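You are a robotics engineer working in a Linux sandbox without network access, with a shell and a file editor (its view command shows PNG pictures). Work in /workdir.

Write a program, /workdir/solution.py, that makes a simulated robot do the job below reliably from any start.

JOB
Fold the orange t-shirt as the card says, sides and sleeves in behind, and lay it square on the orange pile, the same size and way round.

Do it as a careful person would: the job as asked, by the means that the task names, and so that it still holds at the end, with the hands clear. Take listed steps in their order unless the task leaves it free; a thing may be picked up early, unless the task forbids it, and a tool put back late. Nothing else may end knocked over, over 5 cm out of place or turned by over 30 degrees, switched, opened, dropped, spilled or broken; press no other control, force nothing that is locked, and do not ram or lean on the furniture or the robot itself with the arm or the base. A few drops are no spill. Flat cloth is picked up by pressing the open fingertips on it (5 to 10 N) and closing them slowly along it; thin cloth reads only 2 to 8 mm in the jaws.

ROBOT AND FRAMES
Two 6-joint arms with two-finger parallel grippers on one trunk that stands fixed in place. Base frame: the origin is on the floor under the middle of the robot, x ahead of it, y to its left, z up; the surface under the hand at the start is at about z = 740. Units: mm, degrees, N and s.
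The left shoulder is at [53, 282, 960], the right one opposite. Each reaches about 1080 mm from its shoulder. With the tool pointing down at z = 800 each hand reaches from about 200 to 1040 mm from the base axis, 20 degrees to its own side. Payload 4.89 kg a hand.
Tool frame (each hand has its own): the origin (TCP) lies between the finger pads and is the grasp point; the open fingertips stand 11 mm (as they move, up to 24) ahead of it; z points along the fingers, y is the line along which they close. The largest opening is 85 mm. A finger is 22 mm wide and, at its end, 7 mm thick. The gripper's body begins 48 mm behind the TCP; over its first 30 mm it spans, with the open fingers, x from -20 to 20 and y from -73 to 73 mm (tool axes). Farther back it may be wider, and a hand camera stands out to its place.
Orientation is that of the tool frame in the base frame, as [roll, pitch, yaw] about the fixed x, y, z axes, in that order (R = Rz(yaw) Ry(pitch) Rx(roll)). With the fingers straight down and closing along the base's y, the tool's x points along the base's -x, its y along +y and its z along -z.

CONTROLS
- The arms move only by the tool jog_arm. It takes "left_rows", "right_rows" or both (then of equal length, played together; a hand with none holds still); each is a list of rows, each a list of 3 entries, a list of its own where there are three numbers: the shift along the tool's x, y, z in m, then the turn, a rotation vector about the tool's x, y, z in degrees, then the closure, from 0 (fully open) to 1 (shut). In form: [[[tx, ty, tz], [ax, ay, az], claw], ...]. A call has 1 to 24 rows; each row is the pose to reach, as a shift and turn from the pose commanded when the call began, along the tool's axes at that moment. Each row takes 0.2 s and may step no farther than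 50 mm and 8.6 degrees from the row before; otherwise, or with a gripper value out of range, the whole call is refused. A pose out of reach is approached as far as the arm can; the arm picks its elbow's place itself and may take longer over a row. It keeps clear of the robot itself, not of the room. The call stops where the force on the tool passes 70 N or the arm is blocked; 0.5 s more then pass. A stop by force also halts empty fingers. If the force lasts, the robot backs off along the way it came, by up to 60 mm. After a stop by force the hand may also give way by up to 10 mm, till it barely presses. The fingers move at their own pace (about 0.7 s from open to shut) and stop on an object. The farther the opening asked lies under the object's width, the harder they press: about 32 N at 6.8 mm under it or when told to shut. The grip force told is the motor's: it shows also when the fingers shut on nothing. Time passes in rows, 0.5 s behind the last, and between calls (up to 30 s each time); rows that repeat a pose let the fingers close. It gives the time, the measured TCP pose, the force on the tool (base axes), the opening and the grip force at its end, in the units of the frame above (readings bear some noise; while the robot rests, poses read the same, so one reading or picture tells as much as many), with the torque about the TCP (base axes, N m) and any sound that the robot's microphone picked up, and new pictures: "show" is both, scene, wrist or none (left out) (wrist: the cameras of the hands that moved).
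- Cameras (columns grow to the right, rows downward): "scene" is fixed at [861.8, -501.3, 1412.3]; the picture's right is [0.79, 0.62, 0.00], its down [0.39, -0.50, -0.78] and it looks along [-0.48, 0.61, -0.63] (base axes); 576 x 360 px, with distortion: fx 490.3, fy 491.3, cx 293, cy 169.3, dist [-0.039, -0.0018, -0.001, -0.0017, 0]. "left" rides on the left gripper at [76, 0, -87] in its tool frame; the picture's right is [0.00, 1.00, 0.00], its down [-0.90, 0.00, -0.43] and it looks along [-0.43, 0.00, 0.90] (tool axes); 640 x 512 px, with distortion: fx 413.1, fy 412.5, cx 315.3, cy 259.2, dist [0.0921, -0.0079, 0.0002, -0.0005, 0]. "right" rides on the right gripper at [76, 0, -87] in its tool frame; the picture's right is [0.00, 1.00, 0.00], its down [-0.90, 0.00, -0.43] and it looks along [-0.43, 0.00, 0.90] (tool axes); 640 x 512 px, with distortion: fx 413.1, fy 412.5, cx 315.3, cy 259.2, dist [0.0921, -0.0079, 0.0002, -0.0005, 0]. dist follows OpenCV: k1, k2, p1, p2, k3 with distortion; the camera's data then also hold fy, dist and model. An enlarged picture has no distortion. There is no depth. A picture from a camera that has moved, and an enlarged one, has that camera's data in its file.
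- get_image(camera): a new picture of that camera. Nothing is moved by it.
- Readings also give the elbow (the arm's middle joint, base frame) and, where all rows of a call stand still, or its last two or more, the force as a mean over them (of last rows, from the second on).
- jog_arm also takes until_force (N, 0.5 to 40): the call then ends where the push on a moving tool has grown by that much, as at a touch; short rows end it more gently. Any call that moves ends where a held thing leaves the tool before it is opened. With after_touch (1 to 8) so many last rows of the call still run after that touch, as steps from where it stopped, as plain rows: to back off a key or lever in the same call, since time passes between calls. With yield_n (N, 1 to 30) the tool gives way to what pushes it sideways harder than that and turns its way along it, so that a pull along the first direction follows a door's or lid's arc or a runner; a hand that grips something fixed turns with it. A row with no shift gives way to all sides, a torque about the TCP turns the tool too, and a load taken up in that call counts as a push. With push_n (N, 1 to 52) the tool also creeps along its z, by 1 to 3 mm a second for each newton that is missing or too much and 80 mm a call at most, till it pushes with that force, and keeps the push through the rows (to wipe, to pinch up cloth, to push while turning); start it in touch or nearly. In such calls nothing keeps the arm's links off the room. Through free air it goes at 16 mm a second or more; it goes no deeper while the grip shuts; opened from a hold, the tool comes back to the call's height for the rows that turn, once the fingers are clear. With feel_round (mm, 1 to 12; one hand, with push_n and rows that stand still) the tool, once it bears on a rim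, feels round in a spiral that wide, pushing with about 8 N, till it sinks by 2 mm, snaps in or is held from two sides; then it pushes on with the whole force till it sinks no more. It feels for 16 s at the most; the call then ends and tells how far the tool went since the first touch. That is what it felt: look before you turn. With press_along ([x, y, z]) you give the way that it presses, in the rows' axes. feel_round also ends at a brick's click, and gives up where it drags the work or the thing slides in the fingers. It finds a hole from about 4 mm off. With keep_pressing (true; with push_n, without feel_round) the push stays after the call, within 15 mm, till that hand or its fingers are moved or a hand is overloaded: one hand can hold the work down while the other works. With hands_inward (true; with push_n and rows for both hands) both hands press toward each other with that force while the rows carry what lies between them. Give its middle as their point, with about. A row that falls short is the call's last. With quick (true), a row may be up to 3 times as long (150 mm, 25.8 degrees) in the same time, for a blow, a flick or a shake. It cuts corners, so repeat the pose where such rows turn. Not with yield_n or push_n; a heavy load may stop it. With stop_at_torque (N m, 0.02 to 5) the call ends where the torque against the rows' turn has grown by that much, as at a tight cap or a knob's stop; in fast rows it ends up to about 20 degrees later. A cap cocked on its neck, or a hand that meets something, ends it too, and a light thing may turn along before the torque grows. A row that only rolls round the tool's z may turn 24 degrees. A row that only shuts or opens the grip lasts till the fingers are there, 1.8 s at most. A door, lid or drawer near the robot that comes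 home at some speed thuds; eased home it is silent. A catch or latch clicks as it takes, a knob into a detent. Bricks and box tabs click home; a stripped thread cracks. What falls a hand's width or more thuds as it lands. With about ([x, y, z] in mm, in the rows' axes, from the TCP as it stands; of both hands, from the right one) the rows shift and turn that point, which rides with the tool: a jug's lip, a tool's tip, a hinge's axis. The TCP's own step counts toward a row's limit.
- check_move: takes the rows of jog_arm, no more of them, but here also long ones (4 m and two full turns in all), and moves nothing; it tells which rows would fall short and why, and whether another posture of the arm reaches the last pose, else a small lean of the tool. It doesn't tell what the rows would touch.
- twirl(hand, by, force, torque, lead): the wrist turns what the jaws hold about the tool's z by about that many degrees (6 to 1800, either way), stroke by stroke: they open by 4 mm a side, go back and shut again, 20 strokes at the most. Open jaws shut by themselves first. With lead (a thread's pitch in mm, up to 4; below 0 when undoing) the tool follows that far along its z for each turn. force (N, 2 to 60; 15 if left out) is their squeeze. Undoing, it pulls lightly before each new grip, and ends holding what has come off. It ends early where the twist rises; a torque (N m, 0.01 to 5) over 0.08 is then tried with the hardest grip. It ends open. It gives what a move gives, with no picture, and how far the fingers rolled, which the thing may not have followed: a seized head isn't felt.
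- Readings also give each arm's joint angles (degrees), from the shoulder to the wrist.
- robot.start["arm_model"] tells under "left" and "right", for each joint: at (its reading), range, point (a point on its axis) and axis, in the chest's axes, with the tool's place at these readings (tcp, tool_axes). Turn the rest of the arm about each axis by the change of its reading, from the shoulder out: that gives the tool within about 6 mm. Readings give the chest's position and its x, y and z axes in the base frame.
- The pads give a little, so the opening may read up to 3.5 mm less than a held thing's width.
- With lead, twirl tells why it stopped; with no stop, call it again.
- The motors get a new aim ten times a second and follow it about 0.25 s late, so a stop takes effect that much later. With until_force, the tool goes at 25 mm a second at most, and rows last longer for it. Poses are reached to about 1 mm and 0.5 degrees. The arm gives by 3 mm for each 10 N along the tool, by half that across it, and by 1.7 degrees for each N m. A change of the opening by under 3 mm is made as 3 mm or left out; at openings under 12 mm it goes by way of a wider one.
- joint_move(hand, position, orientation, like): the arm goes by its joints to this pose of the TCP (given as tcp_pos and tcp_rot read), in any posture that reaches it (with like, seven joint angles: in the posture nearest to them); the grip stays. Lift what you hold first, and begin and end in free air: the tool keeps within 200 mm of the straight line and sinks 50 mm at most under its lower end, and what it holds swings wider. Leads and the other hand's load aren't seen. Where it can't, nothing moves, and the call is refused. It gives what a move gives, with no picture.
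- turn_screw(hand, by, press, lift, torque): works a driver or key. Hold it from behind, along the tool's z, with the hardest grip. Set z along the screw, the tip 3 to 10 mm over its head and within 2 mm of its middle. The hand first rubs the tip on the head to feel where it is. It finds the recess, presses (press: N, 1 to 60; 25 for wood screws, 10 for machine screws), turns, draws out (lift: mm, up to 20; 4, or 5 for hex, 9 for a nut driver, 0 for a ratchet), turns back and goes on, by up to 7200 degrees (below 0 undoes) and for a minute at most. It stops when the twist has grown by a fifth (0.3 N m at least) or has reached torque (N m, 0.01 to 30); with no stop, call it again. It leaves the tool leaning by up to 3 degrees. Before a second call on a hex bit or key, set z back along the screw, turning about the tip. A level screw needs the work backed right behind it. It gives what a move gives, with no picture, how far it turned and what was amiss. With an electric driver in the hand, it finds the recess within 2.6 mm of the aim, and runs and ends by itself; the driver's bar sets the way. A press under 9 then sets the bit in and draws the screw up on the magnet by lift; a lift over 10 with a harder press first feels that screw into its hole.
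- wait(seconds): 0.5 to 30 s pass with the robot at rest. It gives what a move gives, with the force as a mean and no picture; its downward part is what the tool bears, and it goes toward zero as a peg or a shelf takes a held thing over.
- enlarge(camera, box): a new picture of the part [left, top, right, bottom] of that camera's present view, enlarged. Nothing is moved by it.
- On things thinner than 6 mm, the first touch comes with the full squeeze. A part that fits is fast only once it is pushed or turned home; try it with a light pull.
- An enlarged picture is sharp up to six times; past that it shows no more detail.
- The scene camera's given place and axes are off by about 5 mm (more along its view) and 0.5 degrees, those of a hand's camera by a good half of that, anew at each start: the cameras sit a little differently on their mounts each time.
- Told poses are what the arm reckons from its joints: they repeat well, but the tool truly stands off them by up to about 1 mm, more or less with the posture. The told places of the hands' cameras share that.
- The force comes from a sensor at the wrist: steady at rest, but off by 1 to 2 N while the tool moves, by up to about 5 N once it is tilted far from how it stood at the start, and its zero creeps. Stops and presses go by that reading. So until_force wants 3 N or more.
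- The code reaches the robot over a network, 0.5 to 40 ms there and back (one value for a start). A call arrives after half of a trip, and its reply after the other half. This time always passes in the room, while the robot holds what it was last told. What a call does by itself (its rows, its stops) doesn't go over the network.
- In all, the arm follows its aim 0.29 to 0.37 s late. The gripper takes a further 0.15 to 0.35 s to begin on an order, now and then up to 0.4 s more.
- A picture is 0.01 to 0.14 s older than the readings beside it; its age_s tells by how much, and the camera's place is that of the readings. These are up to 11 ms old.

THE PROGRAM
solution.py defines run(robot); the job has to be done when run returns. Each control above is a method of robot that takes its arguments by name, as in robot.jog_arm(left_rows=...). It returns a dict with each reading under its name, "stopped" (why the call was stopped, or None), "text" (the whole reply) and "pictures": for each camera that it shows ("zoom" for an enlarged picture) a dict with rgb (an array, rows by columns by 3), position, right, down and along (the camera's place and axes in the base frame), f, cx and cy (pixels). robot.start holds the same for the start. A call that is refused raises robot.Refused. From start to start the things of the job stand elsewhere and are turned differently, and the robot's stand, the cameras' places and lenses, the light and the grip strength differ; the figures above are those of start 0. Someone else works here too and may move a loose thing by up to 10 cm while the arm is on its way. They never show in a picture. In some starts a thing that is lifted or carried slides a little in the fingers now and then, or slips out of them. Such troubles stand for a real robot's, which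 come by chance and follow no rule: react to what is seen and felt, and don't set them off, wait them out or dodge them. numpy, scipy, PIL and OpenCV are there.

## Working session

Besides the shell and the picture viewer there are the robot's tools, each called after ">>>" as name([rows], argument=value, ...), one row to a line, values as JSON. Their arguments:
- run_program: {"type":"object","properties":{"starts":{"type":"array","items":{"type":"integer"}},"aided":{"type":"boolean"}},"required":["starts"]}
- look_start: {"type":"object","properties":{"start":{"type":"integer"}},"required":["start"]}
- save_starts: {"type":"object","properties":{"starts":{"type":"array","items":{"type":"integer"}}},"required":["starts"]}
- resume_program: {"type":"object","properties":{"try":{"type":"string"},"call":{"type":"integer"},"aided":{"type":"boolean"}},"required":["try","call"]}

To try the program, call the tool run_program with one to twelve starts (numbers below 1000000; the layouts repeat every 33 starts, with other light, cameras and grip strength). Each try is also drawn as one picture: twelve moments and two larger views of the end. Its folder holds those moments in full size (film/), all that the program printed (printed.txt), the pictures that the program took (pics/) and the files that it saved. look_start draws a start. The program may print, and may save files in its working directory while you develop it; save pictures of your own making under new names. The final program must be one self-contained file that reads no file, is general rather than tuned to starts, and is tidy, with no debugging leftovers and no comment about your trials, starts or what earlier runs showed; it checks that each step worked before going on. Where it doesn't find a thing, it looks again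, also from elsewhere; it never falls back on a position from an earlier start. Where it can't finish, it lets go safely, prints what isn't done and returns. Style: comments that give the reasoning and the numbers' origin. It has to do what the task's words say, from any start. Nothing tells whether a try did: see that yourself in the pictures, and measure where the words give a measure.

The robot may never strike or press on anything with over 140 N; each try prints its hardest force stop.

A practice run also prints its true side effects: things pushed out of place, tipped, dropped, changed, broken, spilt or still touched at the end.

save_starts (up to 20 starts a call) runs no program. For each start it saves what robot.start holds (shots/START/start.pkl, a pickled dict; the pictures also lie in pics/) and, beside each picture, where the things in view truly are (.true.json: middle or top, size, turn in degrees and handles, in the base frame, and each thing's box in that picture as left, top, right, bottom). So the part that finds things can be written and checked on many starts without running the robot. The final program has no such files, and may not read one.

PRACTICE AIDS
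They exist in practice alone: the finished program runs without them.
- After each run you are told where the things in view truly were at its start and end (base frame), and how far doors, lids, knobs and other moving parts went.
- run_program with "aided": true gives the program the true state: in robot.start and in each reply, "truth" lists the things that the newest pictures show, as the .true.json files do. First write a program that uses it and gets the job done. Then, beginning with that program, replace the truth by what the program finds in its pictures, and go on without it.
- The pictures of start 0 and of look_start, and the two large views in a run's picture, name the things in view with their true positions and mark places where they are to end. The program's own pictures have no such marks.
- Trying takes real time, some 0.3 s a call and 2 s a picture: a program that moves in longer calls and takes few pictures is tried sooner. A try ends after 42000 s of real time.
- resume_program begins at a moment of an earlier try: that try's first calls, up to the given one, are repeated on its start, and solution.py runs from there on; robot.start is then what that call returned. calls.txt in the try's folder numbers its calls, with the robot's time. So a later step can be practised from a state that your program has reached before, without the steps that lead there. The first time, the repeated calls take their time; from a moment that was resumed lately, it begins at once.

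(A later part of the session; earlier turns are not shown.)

```bash
cd /workdir && sed -n 420,760p src/main.py
```

```text
        """The pose last commanded: the measured one, less the 0.3 mm per N that a push gives."""
        R = Rotation.from_euler('xyz', self.reading[hand + '_tcp_rot'], degrees=True).as_matrix()
        push = self.reading[hand + '_wrist_force'][2]
        place = np.array(self.reading[hand + '_tcp_pos']) - (0.3 * push if push > 3.5 else 0) * Z
        return Pose(place + R[:, 2] * tip_ahead(self.opening[hand]), R, self.opening[hand])

    def holds(self, hand):
        """Shut fingers read 0.0 on nothing, and at least one step of 0.4 mm on cloth."""
        return self.opening[hand] == 0 and self.reading[hand + '_opening'] > 0.2

    def route(self, ways, step, degrees):
        """One {hand: pose} for each row, with no row over `step` mm or `degrees` long."""
        def length(a, b):
            return max(max(np.linalg.norm(tcp(b[hand]) - tcp(a[hand])) / step,
                           np.linalg.norm(swing(a[hand], b[hand])) / degrees) for hand in ways)

        def between(a, b):
            count = int(length(a, b)) + 1
            return [{hand: blend(a[hand], b[hand], k / count) for hand in ways} for k in range(1, count + 1)]

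        def in_reach(row):
            return {hand: reachable(hand, pose) for hand, pose in row.items()}

        rows = [{hand: self.pose(hand) for hand in ways}]
        for goal in zip(*ways.values()):
            for row in between(rows[-1], in_reach(dict(zip(ways, goal)))):
                rows += between(rows[-1], in_reach(row))  # leaning on the way can lengthen a row
        return rows[1:]

    def as_told(self, rows):
        """Rows of {hand: pose} in the form that the robot takes: from the present pose, in its axes."""
        starts = {hand: self.pose(hand) for hand in rows[0]}
        return {hand + '_rows': [[(start.R.T @ (tcp(row[hand]) - tcp(start)) / 1000).tolist(),
                                  swing(start, row[hand]).tolist(),
                                  float(1 - row[hand].opening / OPEN)] for row in rows]
                for hand, start in starts.items()}

    def can_follow(self, rows):
        rows = [{hand: reachable(hand, pose) for hand, pose in row.items()} for row in rows]
        return 'short by' not in self.robot.check_move(**self.as_told(rows))['text']

    def move(self, ways, step=42.0, quick=False, show=None, exact=True, **options):
        """Take the hands together through their lists of poses; the fingers lead the way.

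        Rows keep a margin under the limits of 50 mm and 8.6 degrees (three times that if quick).
        Unless the move has to be `exact`, it will do that an arm gets as near as it can.
        """
        rows = self.route(ways, *((110.0, 20.0) if quick else (step, 7.6)))
        if quick:
            rows += rows[-1:] * 2  # time to come to rest
            options['quick'] = True
        while rows:
            part, rows = rows[:24], rows[24:]
            options.update(self.as_told(part))
            if show and not rows:
                options['show'] = show
            try:
                self.reading = self.robot.jog_arm(**options)
            except self.robot.Refused as refusal:
                raise Trouble(f'a move was refused: {refusal}') from refusal
            self.opening.update({hand: pose.opening for hand, pose in part[-1].items()})
            if self.reading['stopped']:
                raise Trouble(self.reading['stopped'])
            if exact and 'short by' in self.reading['text']:
                raise Trouble('a pose was out of reach')

    def views(self, poses):
        """Go through free air to a pose for each hand, and give what their cameras see there."""
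        self.move({hand: [pose] for hand, pose in poses.items()}, quick=True, show='wrist', exact=False)
        return [self.view(hand) for hand in poses]

    def view(self, hand):
        return View(self.reading['pictures'][hand], self.camera_offset[hand])


# ---------------------------------------------------------------------------- handling cloth

# A pinch at an edge: the inner finger stands `bite` mm inside it, the outer one `gap` mm outside.
# `out` points off the cloth, and `thickness` is what the shut fingers are expected to hold.
Grip = namedtuple('Grip', 'edge out R bite gap thickness')


def closing(grip):
    """The poses of a pinch. The inner finger stays put and holds the cloth down, while the outer
    one, which the lean makes the lower, scrapes along the table and so gets under every layer."""
    across = grip.R[:, 1]
    widest, narrowest = grip.bite + grip.gap, grip.thickness + 3.5
    poses = []
    # Steps of 4.5 mm or more: the fingers do not follow a change of under 3 mm faithfully.
    for opening in [*np.linspace(widest, narrowest, int((widest - narrowest) / 4.5) + 1), 0, 0, 0, 0]:
        half = max(opening, grip.thickness) / 2
        # The lowest corner of the outer finger (7 mm thick, 22 wide) passes 3.5 mm over the table;
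        # the push finds the rest.
        height = 3.5 + abs(across[2]) * (half + 7) + abs(grip.R[2, 0]) * 11
        tip = grip.edge + grip.out * (abs(across @ grip.out) * half - grip.bite) + height * Z
        poses.append(Pose(tip, grip.R, opening))
    return poses


def fold_path(start, way, run, longest, R, leans, top, count):
    """The poses that take a held edge from `start` over a crease `run` mm off along `way`.

    The path is a tent, not a half circle: the slack rolls the crease over and leaves the lower
    layer where it is. Both hands keep abreast, so the one with the shorter run waits at each end.
    """
    poses = []
    for share in np.linspace(0, 1, count + 1)[1:]:
        past = np.clip(longest * (2 * share - 1), -run, run)
        height = np.interp(past, (-run, run), (4, top)) + 0.9 * (np.hypot(run, 15) - np.hypot(past, 15))
        lean = np.interp(share, (1 / 6, 5 / 6), leans)
        poses.append(Pose(start + way * (run + past) + height * Z, leaning(R, way, lean), 0))
    return poses


def leaving(pose, way, opening, slide):
    """Open, then slide off the edge before rising, so as not to lift it. The fingers swing out
    from the wrist, 266 mm behind their tips, so the arm needs no more room than it has."""
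    steps = ((1, 1), (2, 2), (3, 3), (4, 4), (slide / 2, 5), (slide, 6), (slide + 3, 40), (slide + 6, 80))
    return [Pose(pose.tip + far * way + up * Z, leaning(pose.R, -way, np.degrees(far / 266)), opening)
            for far, up in steps]


def along_crease(out, side, lean, aside=0.0):
    """The tool closing across a crease, its camera to the left (1) or right (-1) of heading `out`,
    tipped by `aside` toward the camera and by `lean` toward `out`."""
    end = out + 90 * side
    return leaning(leaning(upright(end + 180), heading(end), aside), heading(out), lean)


SPREAD = 65.0    # from the middle of the packet's crease to each hand: the fingers stay just inside its corners
HANGING = 295.0  # fingertips over the table: the packet, 205 mm below them, then clears the pile
FAR = 105.0      # fingertips beyond the pile's middle, for the collar to hang past its edge
SLANT = -35.0    # leaning back like this, the fingers put the hanging collar 25 mm farther out
# Tipped apart, the wrists clear each other. The left hand needs most to reach the pile; with any
# more its camera would be close to the table, and the right hand's close to the pile.
ASIDE = {'left': 25.0, 'right': 12.0}
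# Changes of both hands' lean and of the left hand's tip aside, the mildest first. The latter counts
# more, as it twists a corner of the packet.
STANCES = sorted(product(np.arange(-30, 31, 2.5), np.arange(0, 36, 2.5)), key=lambda s: s[0] ** 2 + 3 * s[1] ** 2)


def at_corners(frame, u, height, lean, stances=STANCES):
    """Both hands' poses at the corners of the crease, and whether the arms reach them.

    The hands always lean alike, or the layers would hang askew and land so.
    """
    def stance(more_lean, more_aside):
        aside = dict(ASIDE, left=ASIDE['left'] + more_aside)
        return {hand: Pose(frame(u, SIDE[hand] * SPREAD, height),
                           along_crease(frame.yaw, SIDE[hand], lean + more_lean, aside[hand]), 0) for hand in HANDS}

    for changes in stances:
        poses = stance(*changes)
        if not any(strain(*entry) for entry in poses.items()):
            return poses, True
    return stance(0, 0), False


def shortfall(pile, stance, lean=SLANT):
    """How far to its left the pile would have to lie for the left arm to reach over it in this stance."""
    return next((v for v in range(0, 300, 5) if at_corners(pile.moved(0, v), FAR, HANGING, lean, [stance])[1]), 300)


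def gliding(start, goal):
    """(frame, share of the way) for each row of a move with a soft start and end: a swing would
    shake the flaps of the hanging packet loose. With a frame for each row, the hands stay in step."""
    way, angle = goal.origin - start.origin, wrapped(goal.yaw - start.yaw)
    shares = (1 - np.cos(np.linspace(0, np.pi, max(16, int(np.linalg.norm(way) / 24))))) / 2
    return [(Frame(start.origin + share * way, start.yaw + share * angle), share) for share in (*shares[1:], 1)]


# ----------------------------------------------------------------------------------- the job

Stage = namedtuple('Stage', 'name corners height')  # the outline, and the height of its edges
STAGES = (Stage('open shirt', outline(), 3.0),
          Stage('shirt with one side folded', outline(True), 4.0),
          Stage('shirt with both sides folded', outline(True, True), 6.0),
          Stage('folded packet', packet_outline(), 10.0))
OPEN_SHIRT, ONE_SIDE, STRIP, PACKET = STAGES
MOST_STEPS = 12  # five to seven are needed; the rest are for trying again
CUFF, HEM_CORNER = (336.0, 261.0), (16.0, 166.5)  # where the hands take a side
DRAW = heading(73.0)  # drawn this way by its left side, the shirt has its middle in line between both hands
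OVERVIEWS = ((620, -170), (500, -280), (720, -60), (560, 150))  # places between the two cameras
PARKED = {hand: Pose(np.array([560.0, y, TABLE + 350]), upright(0), OPEN)  # out of the other arm's way
          for hand, y in zip(HANDS, (220.0, -450.0))}


class Job:
    def __init__(self, robot):
        self.arms = Arms(robot)
        self.views = []      # the last look at the shirt
        self.stage = OPEN_SHIRT
        self.shirt = None    # frame: origin in the middle of the hem, later of the packet's crease
        self.pile = None     # frame: origin in the middle of the top piece
        self.home = None     # the pile's frame before it was slid nearer
        self.nearest = None  # the table comes at least this near (x), as the open shirt lay on it
        self.outcome = None  # the (stage, frame) that the step under way should leave
        self.grips = {}      # the last pinch,
        self.trail = []      # and the poses that the hands have passed since
        self.draws = 0       # how often the open shirt was drawn aside
        self.laid = False    # whether the packet is on the pile

    # -------- looking

    def look(self, target, height=480.0, apart=150.0, yaw=0.0):
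        """Both cameras on one place, one from each side, so that their errors partly cancel."""
        return self.arms.views({hand: eye(hand, target, height, SIDE[hand] * apart, -SIDE[hand] * yaw)
                                for hand in HANDS})

    def overview(self, x, y):
        """The cameras side by side and high up: together they cover a metre of the table."""
        return self.arms.views({hand: eye(hand, Frame((x, y), 0)(0, SIDE[hand] * 200), 550.0, SIDE[hand] * 30)
                                for hand in HANDS})

    def view_of_pile(self, height=320.0):
        above = eye('right', self.pile(0, 0, PILE_HEIGHT), height)
        return self.arms.views({'right': above, 'left': PARKED['left']})[0]

    def survey(self):
        """Find the shirt and the pile."""
        for place in OVERVIEWS:
            views = self.overview(*place)
            self.pile = find_pile(views)[0] or self.pile
            rough = search(views, OPEN_SHIRT.corners, range(-48, 49, 6), self.pile)
            if self.recognise([(OPEN_SHIRT, rough)], views):
                break
        else:
            raise Trouble('no open shirt was found')
        self.calibrate()
        self.nearest = self.shirt(*OPEN_SHIRT.corners.T)[:, 0].min()
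        self.locate_pile()

    def locate_pile(self):
        """Take a close look at the pile; if it is not where it was last seen, search the table."""
        for place in (None, None) + OVERVIEWS:
            if place:
                self.pile, _ = find_pile(self.overview(*place))
            if self.pile:
                self.pile, whole = find_pile([self.view_of_pile()])
                if whole:
                    return
        raise Trouble('the pile was not found')

    def calibrate(self):
        """The cameras err by up to 5 mm at the table. Turned three ways over the shirt, they show how."""
        middle = self.shirt(*middle_of(OPEN_SHIRT.corners))
        looks = [self.look(middle, apart=apart, yaw=yaw) for yaw, apart in ((140, 170.0), (70, 230.0), (0, 150.0))]
        for hand, views in zip(HANDS, zip(*looks)):
            self.arms.camera_offset[hand] = camera_offset(views, self.shirt, OPEN_SHIRT.corners, OPEN_SHIRT.height)
        if not self.recognise([(OPEN_SHIRT, self.shirt)], [self.arms.view(hand) for hand in HANDS]):
            raise Trouble('the open shirt was lost from view')

    def recognise(self, guesses, views=None):
        """Look at the shirt and take on the (stage, frame) that it fits best; say whether any fits.

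        The right stage misses a few hundredths of its outline, a wrong one a third or more.
        """
        stage, frame = guesses[0]
        for height, apart in ((480.0, 150.0), (560.0, 220.0), (420.0, 180.0)):
            self.views = views or self.look(frame(*middle_of(stage.corners)), height, apart)
            views = None
            found = []
            for stage, guess in guesses:
                frame = search(self.views, stage.corners, guess.yaw + np.arange(-24, 25, 6), self.pile)
                frame = fit(self.views, frame, stage.corners, stage.height)
                found.append((mismatch(self.views, frame, stage.corners, stage.height), stage, frame))
            wrong, stage, frame = min(found, key=lambda entry: entry[0])
            if wrong < 0.15:
                self.stage, self.shirt = stage, frame
                return True
        return False

    def top_of_pile(self):
        """A view of the pile from above, and the frame of the piece that is on top now."""
        for height in (340.0, 420.0):
            view = self.view_of_pile(height)
            top, whole = find_print(view, PILE_HEIGHT + 23 if self.laid else PILE_HEIGHT - 2)
            if whole:
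                # The hem fold puts the new piece's print 14 mm nearer its middle than on the others.
                return view, top.moved(-14 if self.laid else 0, 0)
        raise Trouble('the print on top of the pile does not show in full')

    # -------- taking hold and letting go

    def pinch(self, grips, push=7, deeper=6.0):
        """Take hold of the shirt's edges, after a last look from just above them.

        A hand that comes up empty tries again with a `deeper` bite. Gives the grips that held.
        """
        self.arms.move({hand: [shifted(closing(grip)[0], height * Z) for height in (90, 35)]
                        for hand, grip in grips.items()}, show='wrist')
        views = [self.arms.view(hand) for hand in grips]
        if mismatch(views, self.shirt, self.stage.corners, self.stage.height, slack=12.0) > 0.25:
            raise Trouble('the shirt is no longer where it was seen')
        self.grips = {}
        for attempt in range(3):
            trying = {hand: grip._replace(bite=grip.bite + attempt * deeper)
                      for hand, grip in grips.items() if hand not in self.grips}
            poses = {hand: closing(grip) for hand, grip in trying.items()}
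            if attempt:  # up first, and time to open
                self.arms.move({hand: [shifted(self.arms.pose(hand), 25 * Z)] + [shifted(poses[hand][0], 30 * Z)] * 3
                                for hand in poses})
            self.arms.move({hand: [shifted(poses[hand][0], 12 * Z), poses[hand][0]] for hand in poses}, step=25.0)
            self.arms.move({hand: poses[hand][:1] * 3 + poses[hand] for hand in poses}, push_n=push)
            self.grips.update({hand: grip for hand, grip in trying.items() if self.arms.holds(hand)})
            if len(self.grips) == len(grips):
                self.trail = [{hand: shifted(self.arms.pose(hand), 5 * Z) for hand in grips}]
                return self.grips
        raise Trouble('the fingers got no hold of the cloth')

    def carry(self, ways, **options):
        """Move with the cloth in both hands. If one is stopped or loses it, take it back the way it
        came and let go there, so that nothing drops and the step can be tried again."""
        self.trail += [dict(zip(ways, poses)) for poses in zip(*ways.values())]
        try:
            self.arms.move(ways, **options)
            for hand in HANDS:
                if not self.arms.holds(hand):
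                    raise Trouble(f'the {hand} hand has lost the cloth')
        except Trouble:
            reached = np.argmin([sum(np.linalg.norm(row[hand].tip - self.arms.pose(hand).tip) for hand in HANDS)
                                 for row in self.trail])
            self.arms.move({hand: [row[hand] for row in self.trail[reached::-1]] for hand in HANDS}, exact=False)
            self.let_go(self.grips['left'].out, 34.0, 40.0)
            raise

    def let_go(self, way, opening=20.0, slide=30.0):
        self.arms.move({hand: leaving(self.arms.pose(hand), way, opening, slide) for hand in self.grips}, exact=False)

    def back_off(self):
        """Open both hands where they are, and raise them apart."""
        def retreat(hand):
            pose = self.arms.pose(hand)
            pose = pose._replace(opening=max(pose.opening, 40))
            rise = max(TABLE + 180 - pose.tip[2], 0)
            return [shifted(pose, min(rise, up) * Z + SIDE[hand] * out * Y)
                    for up, out in ((1, 0), (2, 0), (3, 0), (4, 0), (45, 0), (180, 60))]

        try:
            self.arms.move({hand: retreat(hand) for hand in HANDS}, step=30.0, exact=False)
        except Trouble as trouble:
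```

```bash
cd /workdir && sed -n 760,1100p src/main.py; cat dev/build.py
```

```text
        except Trouble as trouble:
            print('While backing off:', trouble)

    # -------- folding

    def side_grips(self, side, frame):
        """The cuff and the hem's corner. The arm of this side reaches over the other, to the sleeve."""
        out = side * frame.V
        return {hand: Grip(self.shirt(u, side * v), out, leaning(upright(frame.yaw), out, 5), bite, 12.0, 3.0)
                for hand, (u, v), bite in zip(HANDS[::side], (CUFF, HEM_CORNER), (24.0, 20.0))}

    def room_needed(self):
        """How far to draw the open shirt along DRAW, to have table under the finger that will stand
        17 mm behind the hem, and to let the hands, 50 mm wide, pass the pile. 0 if there is room."""
        _, _, strip = grid(self.shirt, (-45, -5), (-70, 71), 1.0, 0.0)
        behind = 5 + ((sum(view.at(strip) for view in self.views) < 0).mean(1) > 0.9).sum()
        for far in np.arange(0.0, 100.0, 5.0):
            shirt = self.shirt.moved(*far * DRAW[:2])
            u, v = self.pile.local(shirt(*(np.array([CUFF, HEM_CORNER]) * (1, -1)).T))
            gaps = np.hypot(np.maximum(abs(u) - PILE_SIZE[0] / 2, 0), np.maximum(abs(v) - PILE_SIZE[1] / 2, 0))
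            if gaps.min() > 50 and behind + far * DRAW[0] > 24:
                break
        return far and far + 20  # the sleeve straightens before the shirt follows

    def draw_aside(self, far):
        self.draws += 1
        grips = self.pinch(self.side_grips(1, self.shirt))
        way, out = heading(self.shirt.yaw + bearing(DRAW)), self.shirt.V
        self.outcome = OPEN_SHIRT, self.shirt.moved(*far * DRAW[:2])
        # The fingers come to trail the edge, so that it lies flat again when they open.
        self.arms.move({hand: [Pose(grip.edge - grip.bite * out + share * far * way + 6 * Z,
                                    leaning(grip.R, out, 15 * share), 0) for share in np.linspace(0, 1, 9)[1:]]
                        for hand, grip in grips.items()})
        self.let_go(out)

    def fold_side(self, side):
        crease = self.shirt.moved(0, side * AT_HEM, side * bearing((SHOULDER, AT_SHOULDER - AT_HEM)))
        out = side * crease.V
        grips = self.pinch(self.side_grips(side, crease))
        runs = {hand: (grip.edge - crease.origin) @ out - grip.bite for hand, grip in grips.items()}
        self.outcome = (ONE_SIDE if side > 0 else STRIP), self.shirt
        # At the end the fingers trail the edge so that it lies flat; the sleeve's hand, far out, less.
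        self.carry({hand: fold_path(grips[hand].edge + (1.5 - grips[hand].bite) * out, -out, runs[hand],
                                    max(runs.values()), upright(crease.yaw), (-5, lean), 12.0, 16)
                    for hand, lean in zip(HANDS[::side], (15.0, 25.0))})
        self.let_go(-out)

    def fold_hem(self):
        shirt = self.shirt
        spread = AT_HEM - 16  # the fingers, 22 mm wide, stay just inside the side creases
        R = {hand: upright(shirt.yaw - SIDE[hand] * 90) for hand in HANDS}  # cameras outward
        # The gap is narrow, as the table may end a finger's width behind the hem.
        grips = self.pinch({hand: Grip(shirt(0, SIDE[hand] * spread), -shirt.U, leaning(R[hand], -shirt.U, 10),
                                       21.0, 10.0, 3.0) for hand in HANDS})
        runs = {hand: CREASE - grip.bite + 2 for hand, grip in grips.items()}
        self.outcome = PACKET, shirt.moved(CREASE, 0)
        self.carry({hand: fold_path(shirt(CREASE - run, SIDE[hand] * spread), shirt.U, run,
                                    max(runs.values()), R[hand], (-10, 15), 20.0, 20) for hand, run in runs.items()})
        self.let_go(shirt.U)

    # -------- onto the pile

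    def measure_packet(self):
        """The frame with its origin right on the crease, and the packet's length."""
        crease, collar = packet_ends(self.views, self.shirt, PACKET.height)
        return self.shirt.moved(crease, 0), collar - crease

    def turn_round(self):
        """Slide the packet round like a trailer: pushed sideways at its crease, it turns about a
        point 160 mm behind it, and that point can only be drawn straight after the crease."""
        packet, _ = self.measure_packet()
        packet = Frame(packet(), wrapped(packet.yaw + 90) - 90)
        axle = packet(160, 0)
        final = np.clip(self.pile.yaw, -10, 10) - 180
        # The goal lies between the arms and near enough for both, but the crease (185 mm from that
        # point at its corners) stays on the table, and the collar (115 mm) clear of the pile.
        beside_pile = self.pile(*PILE_OUTLINE.T)[:, 1].max()
        goal = np.array([max(520.0, self.nearest + 175), max(-30.0, beside_pile + 135)])
        course = np.clip(bearing(axle[:2] - goal), packet.yaw - 30, min(packet.yaw + 30, 24))
        pull = max(60.0, (axle[0] - goal[0]) / heading(course)[0])
        # Each leg: the heading at its end, its length, its rows. The turn is clockwise, so that the
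        # hand passes on the side away from the pile.
        legs = [(final, 45, 28)]
        if packet.yaw > -55:  # else it has been drawn in already, and the turn was interrupted
            legs = [(course, 40, 5), (course, pull - 40, int(pull / 35))] + legs
        self.arms.move({'right': [PARKED['right']]}, quick=True)
        self.pinch({'left': Grip(packet(), -packet.U, along_crease(packet.yaw + 180, 1, 20), 24.0, 22.0, 6.0)})
        poses, yaw = [], packet.yaw
        for end, length, count in legs:
            for yaw in np.linspace(yaw, end, count + 1)[1:]:
                axle = axle - heading(yaw) * length / count
                packet = Frame(axle, yaw).moved(-160, 0)
                poses.append(Pose(packet(21, 0, 10), along_crease(yaw + 180, 1, 20), 0))
        try:
            self.arms.move({'left': poses})
        finally:  # a slip stops the move, so the packet has turned as far as the hand has
            hand = self.arms.pose('left')
            self.shirt = Frame(hand.tip, bearing(hand.R[:, 0]) + 90).moved(-21, 0)
        self.let_go(-packet.U, 34.0, 40.0)

    def lay_on_pile(self):
        packet, length = self.measure_packet()
        self.locate_pile()
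        if shortfall(self.pile, (-20, 7.5)):  # with the hands leaning farther, the packet lands askew
            self.home = self.home or self.pile
            self.shove_pile(shortfall(self.pile, (-10, 5)))
            self.locate_pile()
        here = Frame(packet(), wrapped(packet.yaw + 180))  # heading as it will lie, face up

        def carry(points, **options):
            rows = [at_corners(*point)[0] for point in points]
            self.carry({hand: [row[hand] for row in rows] for hand in HANDS}, **options)

        self.pinch({hand: Grip(pose.tip, here.U, pose.R, 36.0, 16.0, 6.0)
                    for hand, pose in at_corners(here, 0, 0, 12, STANCES[:1])[0].items()}, push=9, deeper=0)
        # Peel it off the table, back over itself.
        peel = ((-36, 40, 12), (-60, 130, 5), (-120, 200, 0), (-150, HANGING, 0))
        carry([(here, *point) for point in peel], step=35.0)
        here = here.moved(-150, 0)
        # Beside the pile, and with upright hands, the cameras see its print past the hanging packet.
        beside = max(90, shortfall(self.pile, (0, 0), lean=0))
        for goal in (self.pile.moved(FAR, beside), self.pile.moved(FAR + 50, beside + 120)):
            carry([(frame, 0, HANGING, 0) for frame, _ in gliding(here, goal)], show='wrist')
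            here = goal
            pile, whole = find_pile([self.arms.view(hand) for hand in HANDS])
            if whole:
                if np.linalg.norm(pile.origin - self.pile.origin) > 20:  # more than this slanting view errs
                    self.pile = pile
                break
        carry([(frame, 0, HANGING, SLANT * min(1, 1.3 * share))
               for frame, share in gliding(here, self.pile.moved(FAR, 0))])
        # By a near pile the left wrist would lean into the right arm; keep 8 degrees clear of that.
        ease = next((ease for ease in range(0, 30, 5) if self.can_drape(self.drape(length, ease - 8))), 30)
        carry(self.drape(length, ease), step=22.0)
        self.laid = True
        self.let_go(-self.pile.U, 34.0, 40.0)

    def drape(self, length, ease):
        """The collar sinks past the far edge (end on to the pile it would curl under) and is drawn
        up over it, which smooths both layers. The crease comes to lie 28 mm beyond the fingertips."""
        return [(self.pile, u, PILE_HEIGHT + height, lean) for u, height, lean in (
            (FAR, 200, SLANT), (FAR - 5, 180, SLANT), (70, 160, SLANT), (25, 128, SLANT + ease / 2),
            (-20, 88, SLANT + ease), (-58, 50, ease - 28), (28 - length / 2, 18, ease - 25))]

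    def can_drape(self, points):
        rows = [at_corners(*point)[0] for point in points]
        away = {hand: leaving(rows[-1][hand], -self.pile.U, 34.0, 40.0)[3:] for hand in HANDS}
        return self.arms.can_follow(rows + [dict(zip(HANDS, poses)) for poses in zip(*away.values())])

    def shove_pile(self, far):
        """Slide the pile that far to its left (below 0: right), both fingertips against its lowest piece."""
        side = -np.sign(far)
        R = along_crease(self.pile.yaw, side, 0, 20)  # tipped away, so that only the tips touch
        touch = side * (PILE_SIZE[1] / 2 + 10)         # half a finger's width from its side

        def at(v, height):
            return Pose(self.pile(0, v, height), R, OPEN)

        self.arms.move({'right': [at(touch + 25 * side, 160)], 'left': [PARKED['left']]}, quick=True)
        self.arms.move({'right': [at(touch + 25 * side, 30), at(touch + 25 * side, 8)]}, step=30.0)
        self.arms.move({'right': [at(touch + far, 8)] * 2}, step=15.0)
        self.arms.move({'right': [at(touch + far + 30 * side, 12), at(touch + far + 30 * side, 160)]})
        self.pile = self.pile.moved(0, far)

    def put_pile_back(self):
        """Slide the pile back until the print on its top shows that it is there."""
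        self.pile = self.pile or self.home
        for _ in range(3):
            _, off = self.home.local(self.top_of_pile()[1].origin)
            if abs(off) < 15:  # about what a print on soft cloth can tell
                return
            self.pile = self.pile.moved(0, off - self.home.local(self.pile.origin)[1])
            self.shove_pile(-off)
        raise Trouble('it does not follow the fingers')

    # -------- finishing

    def pat_flat(self):
        """Press the hollows out with the open fingertips, from the fold toward the collar.

        Aimed 8 mm over the old top, they bear on the layers with 5 to 10 N.
        """
        def at(u, v, height):
            return Pose(self.pile(u, v, PILE_HEIGHT + height), upright(self.pile.yaw), OPEN)

        self.arms.move({'right': [at(-90, 0, 110)], 'left': [PARKED['left']]}, quick=True)
        for u, v in product((-90, -35, 10, 50), (-22, 22)):
            self.arms.move({'right': [at(u, v, 50)] * 2 + [at(u, v, 8)] * 3 + [at(u, v, 50)]}, step=15.0)

    def square_up(self):
        """Nudge both sides in at the shoulders, where the folds have sprung wider while it hung.

        The fingertips pass 4 mm over the old top and stop 11 mm inside its edge, as the cloth
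        springs back by 9 mm. A finger's edge leads its middle by 11 mm.
        """
        def at(u, v, height):
            return Pose(self.pile(u, v, PILE_HEIGHT + height), upright(self.pile.yaw + 90), 20.0)

        for side in (-1, 1):
            outside, inside = side * 130, side * PILE_SIZE[1] / 2
            self.arms.move({'right': [at(40, outside, 80)]}, quick=True)
            nudges = [at(u, v, 4) for u in (40, 85) for v in (outside, outside, inside, inside, inside, outside)]
            self.arms.move({'right': nudges + [at(85, outside, 80)]}, step=20.0)

    def inspect(self):
        """The print tells whether the new piece lies face up and in the middle, and the outline of
        the whole pile whether anything sticks out. The limits of 17 and 10 mm are the card's."""
        view, top = self.top_of_pile()
        off = np.abs(self.pile.local(top.origin)).max()
        beyond = edge_offsets([view], self.pile, *border(PILE_OUTLINE), PILE_HEIGHT + 14, 40)
        out = np.sort(np.nan_to_num(beyond))[-2]  # one point alone may be noise
        report = f'it lies within {off:.0f} mm of the middle of the pile and juts out by {max(out, 0):.0f} mm'
        if off > 17 or out > 10 or abs(wrapped(top.yaw - self.pile.yaw)) > 10:
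            raise Trouble(f'{report}, turned by {wrapped(top.yaw - self.pile.yaw):.0f} degrees')
        print(f'The shirt is folded; {report}.')

    # -------- the whole

    def next_step(self):
        if self.stage is OPEN_SHIRT:
            far = self.room_needed() if self.draws < 2 else 0
            if far:
                self.draw_aside(far)
            else:
                self.fold_side(1)
        elif self.stage is ONE_SIDE:
            self.fold_side(-1)
        elif self.stage is STRIP:
            self.fold_hem()
        elif abs(wrapped(self.shirt.yaw)) < 150:
            self.turn_round()
        else:
            self.lay_on_pile()

    def fold_and_lay(self):
        for _ in range(MOST_STEPS):
            self.outcome = None
            try:
                self.next_step()
            except Trouble as trouble:
                print(f'Trouble with the {self.stage.name}: {trouble}')
                self.back_off()
            if self.laid:
                return
            if not self.recognise([guess for guess in (self.outcome, (self.stage, self.shirt)) if guess]):
                raise Trouble(f'the {self.stage.name} has lost its shape')
        raise Trouble(f'there is no getting on with the {self.stage.name}')


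def run(robot):
    job = Job(robot)
    try:
        job.survey()
        job.fold_and_lay()
        job.pat_flat()
        job.square_up()
        job.inspect()
    except Trouble as trouble:
        print(f'Not done: the shirt is not neatly on its pile ({trouble}).')
        job.back_off()
    try:
        if job.home:
            job.put_pile_back()
    except Trouble as trouble:
        print(f'Not done: the pile is not back in its place ({trouble}).')
        job.back_off()
import sys,glob
s=''.join(open(f).read() for f in sorted(glob.glob('/workdir/src/*.py')))
for extra in sys.argv[1:]: s+='\n\n'+open('/workdir/dev/'+extra+'.py').read()
open('/workdir/solution.py','w').write(s); compile(s,'solution.py','exec'); print(len(s.split('\n')),'lines')
```

```bash
cd /workdir && python3 dev/build.py && cmp src/main.py solution.py && echo same && ls runs | tail -12
```

```text
1026 lines
same
050_start152
051_start152
052_start161
053_start152
054_start161
055_start157
056_start196
056_start197
057_start166
057_start167
057_start169
057_start177
```

>>> run_program(starts=[211,203,221,218,223,227])

```text
start 211: the program ran to its end; ended at 196 s after 72 calls; force stops 0; side effects: none; picture: runs/058_start211/film.png
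truly, at the start (base frame, mm): orange t-shirt middle [553.0, 73.0, 742.0], its own corners (two of the hem, then the upper outer ends) [[328.0, -102.0, 742.0], [315.0, 231.0, 742.0], [658.0, 330.0, 743.0], [678.0, -175.0, 743.0]], the middle of its top edge [756.0, 81.0, 742.0], 100% lying open; folded orange t-shirt middle [646.0, -420.0, 792.0], turned -88.0 degrees; folded orange t-shirt middle [653.0, -413.0, 771.0], turned -87.0 degrees; folded orange t-shirt middle [647.0, -421.0, 750.0], turned -89.0 degrees
truly, at the end (base frame, mm): orange t-shirt middle [637.0, -418.0, 813.0], its own corners (two of the hem, then the upper outer ends) [[722.0, -384.0, 807.0], [721.0, -447.0, 811.0], [685.0, -356.0, 818.0], [685.0, -479.0, 816.0]], the middle of its top edge [759.0, -425.0, 804.0], 28% lying open; folded orange t-shirt middle [645.0, -420.0, 792.0], turned -88.0 degrees; folded orange t-shirt middle [653.0, -413.0, 771.0], turned -87.0 degrees; folded orange t-shirt middle [647.0, -421.0, 750.0], turned -89.0 degrees
The shirt is folded; it lies within 7 mm of the middle of the pile and juts out by 2 mm.

start 203: the program ran to its end; ended at 184 s after 69 calls; force stops 0; side effects: none; picture: runs/058_start203/film.png
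truly, at the start (base frame, mm): orange t-shirt middle [520.0, -61.0, 742.0], its own corners (two of the hem, then the upper outer ends) [[283.0, -219.0, 742.0], [295.0, 114.0, 742.0], [644.0, 187.0, 743.0], [626.0, -318.0, 743.0]], the middle of its top edge [723.0, -69.0, 742.0], 100% lying open; folded orange t-shirt middle [521.0, -560.0, 792.0], turned -115.0 degrees; folded orange t-shirt middle [526.0, -555.0, 771.0], turned -114.0 degrees
truly, at the end (base frame, mm): orange t-shirt middle [514.0, -560.0, 814.0], its own corners (two of the hem, then the upper outer ends) [[611.0, -572.0, 806.0], [571.0, -630.0, 809.0], [588.0, -533.0, 821.0], [543.0, -634.0, 814.0]], the middle of its top edge [620.0, -616.0, 803.0], 28% lying open; folded orange t-shirt middle [520.0, -561.0, 792.0], turned -115.0 degrees
The shirt is folded; it lies within 4 mm of the middle of the pile and juts out by 1 mm.

start 221: the program ran to its end; ended at 158 s after 57 calls; force stops 0; side effects: none; picture: runs/058_start221/film.png
truly, at the start (base frame, mm): orange t-shirt middle [657.0, 54.0, 742.0], its own corners (two of the hem, then the upper outer ends) [[385.0, -31.0, 742.0], [489.0, 285.0, 742.0], [845.0, 257.0, 743.0], [687.0, -222.0, 743.0]], the middle of its top edge [849.0, -10.0, 742.0], 100% lying open; folded orange t-shirt middle [530.0, -362.0, 792.0], turned -86.0 degrees; folded orange t-shirt middle [538.0, -353.0, 771.0], turned -85.0 degrees; folded orange t-shirt middle [533.0, -361.0, 750.0], turned -88.0 degrees
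truly, at the end (base frame, mm): orange t-shirt middle [521.0, -361.0, 814.0], its own corners (two of the hem, then the upper outer ends) [[608.0, -325.0, 810.0], [599.0, -396.0, 811.0], [563.0, -296.0, 818.0], [575.0, -416.0, 813.0]], the middle of its top edge [639.0, -350.0, 804.0], 27% lying open; folded orange t-shirt middle [530.0, -362.0, 792.0], turned -86.0 degrees; folded orange t-shirt middle [538.0, -353.0, 771.0], turned -85.0 degrees; folded orange t-shirt middle [533.0, -361.0, 750.0], turned -88.0 degrees
The shirt is folded; it lies within 2 mm of the middle of the pile and juts out by 2 mm.

start 218: the program ran to its end; ended at 162 s after 57 calls; force stops 0; side effects: none; picture: runs/058_start218/film.png
truly, at the start (base frame, mm): orange t-shirt middle [649.0, -61.0, 742.0], its own corners (two of the hem, then the upper outer ends) [[423.0, -235.0, 742.0], [413.0, 98.0, 742.0], [756.0, 195.0, 744.0], [772.0, -310.0, 743.0]], the middle of its top edge [852.0, -55.0, 742.0], 100% lying open; folded orange t-shirt middle [606.0, -448.0, 792.0], turned -74.0 degrees; folded orange t-shirt middle [610.0, -440.0, 771.0], turned -72.0 degrees; folded orange t-shirt middle [607.0, -446.0, 750.0], turned -75.0 degrees
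truly, at the end (base frame, mm): orange t-shirt middle [601.0, -450.0, 815.0], its own corners (two of the hem, then the upper outer ends) [[684.0, -410.0, 807.0], [686.0, -451.0, 806.0], [632.0, -378.0, 817.0], [663.0, -498.0, 815.0]], the middle of its top edge [717.0, -424.0, 804.0], 27% lying open; folded orange t-shirt middle [606.0, -448.0, 792.0], turned -74.0 degrees; folded orange t-shirt middle [610.0, -440.0, 771.0], turned -72.0 degrees; folded orange t-shirt middle [607.0, -446.0, 750.0], turned -75.0 degrees
The shirt is folded; it lies within 9 mm of the middle of the pile and juts out by 2 mm.

start 223: the program ran to its end; ended at 163 s after 57 calls; force stops 0; side effects: none; picture: runs/058_start223/film.png
truly, at the start (base frame, mm): orange t-shirt middle [750.0, 114.0, 742.0], its own corners (two of the hem, then the upper outer ends) [[543.0, -82.0, 742.0], [499.0, 248.0, 742.0], [831.0, 379.0, 743.0], [897.0, -121.0, 743.0]], the middle of its top edge [951.0, 140.0, 742.0], 100% lying open; folded orange t-shirt middle [711.0, -395.0, 792.0], turned -71.0 degrees; folded orange t-shirt middle [715.0, -390.0, 771.0], turned -70.0 degrees; folded orange t-shirt middle [712.0, -396.0, 750.0], turned -72.0 degrees
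truly, at the end (base frame, mm): orange t-shirt middle [707.0, -398.0, 813.0], its own corners (two of the hem, then the upper outer ends) [[788.0, -340.0, 807.0], [796.0, -395.0, 808.0], [727.0, -320.0, 818.0], [758.0, -443.0, 818.0]], the middle of its top edge [820.0, -360.0, 803.0], 27% lying open; folded orange t-shirt middle [711.0, -395.0, 792.0], turned -71.0 degrees; folded orange t-shirt middle [715.0, -390.0, 771.0], turned -70.0 degrees; folded orange t-shirt middle [712.0, -396.0, 750.0], turned -72.0 degrees
The shirt is folded; it lies within 5 mm of the middle of the pile and juts out by 2 mm.

start 227: the program ran to its end; ended at 162 s after 58 calls; force stops 0; side effects: none; picture: runs/058_start227/film.png
truly, at the start (base frame, mm): orange t-shirt middle [606.0, 179.0, 742.0], its own corners (two of the hem, then the upper outer ends) [[410.0, -28.0, 742.0], [347.0, 299.0, 742.0], [672.0, 448.0, 743.0], [766.0, -47.0, 743.0]], the middle of its top edge [805.0, 217.0, 742.0], 100% lying open; folded orange t-shirt middle [521.0, -348.0, 792.0], turned -66.0 degrees; folded orange t-shirt middle [523.0, -346.0, 771.0], turned -65.0 degrees; folded orange t-shirt middle [521.0, -352.0, 750.0], turned -67.0 degrees
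truly, at the end (base frame, mm): orange t-shirt middle [516.0, -351.0, 814.0], its own corners (two of the hem, then the upper outer ends) [[597.0, -299.0, 809.0], [604.0, -346.0, 809.0], [531.0, -270.0, 819.0], [584.0, -396.0, 816.0]], the middle of its top edge [624.0, -304.0, 803.0], 27% lying open; folded orange t-shirt middle [521.0, -348.0, 792.0], turned -66.0 degrees; folded orange t-shirt middle [523.0, -346.0, 771.0], turned -65.0 degrees; folded orange t-shirt middle [521.0, -352.0, 750.0], turned -67.0 degrees
The shirt is folded; it lies within 3 mm of the middle of the pile and juts out by 0 mm.
```

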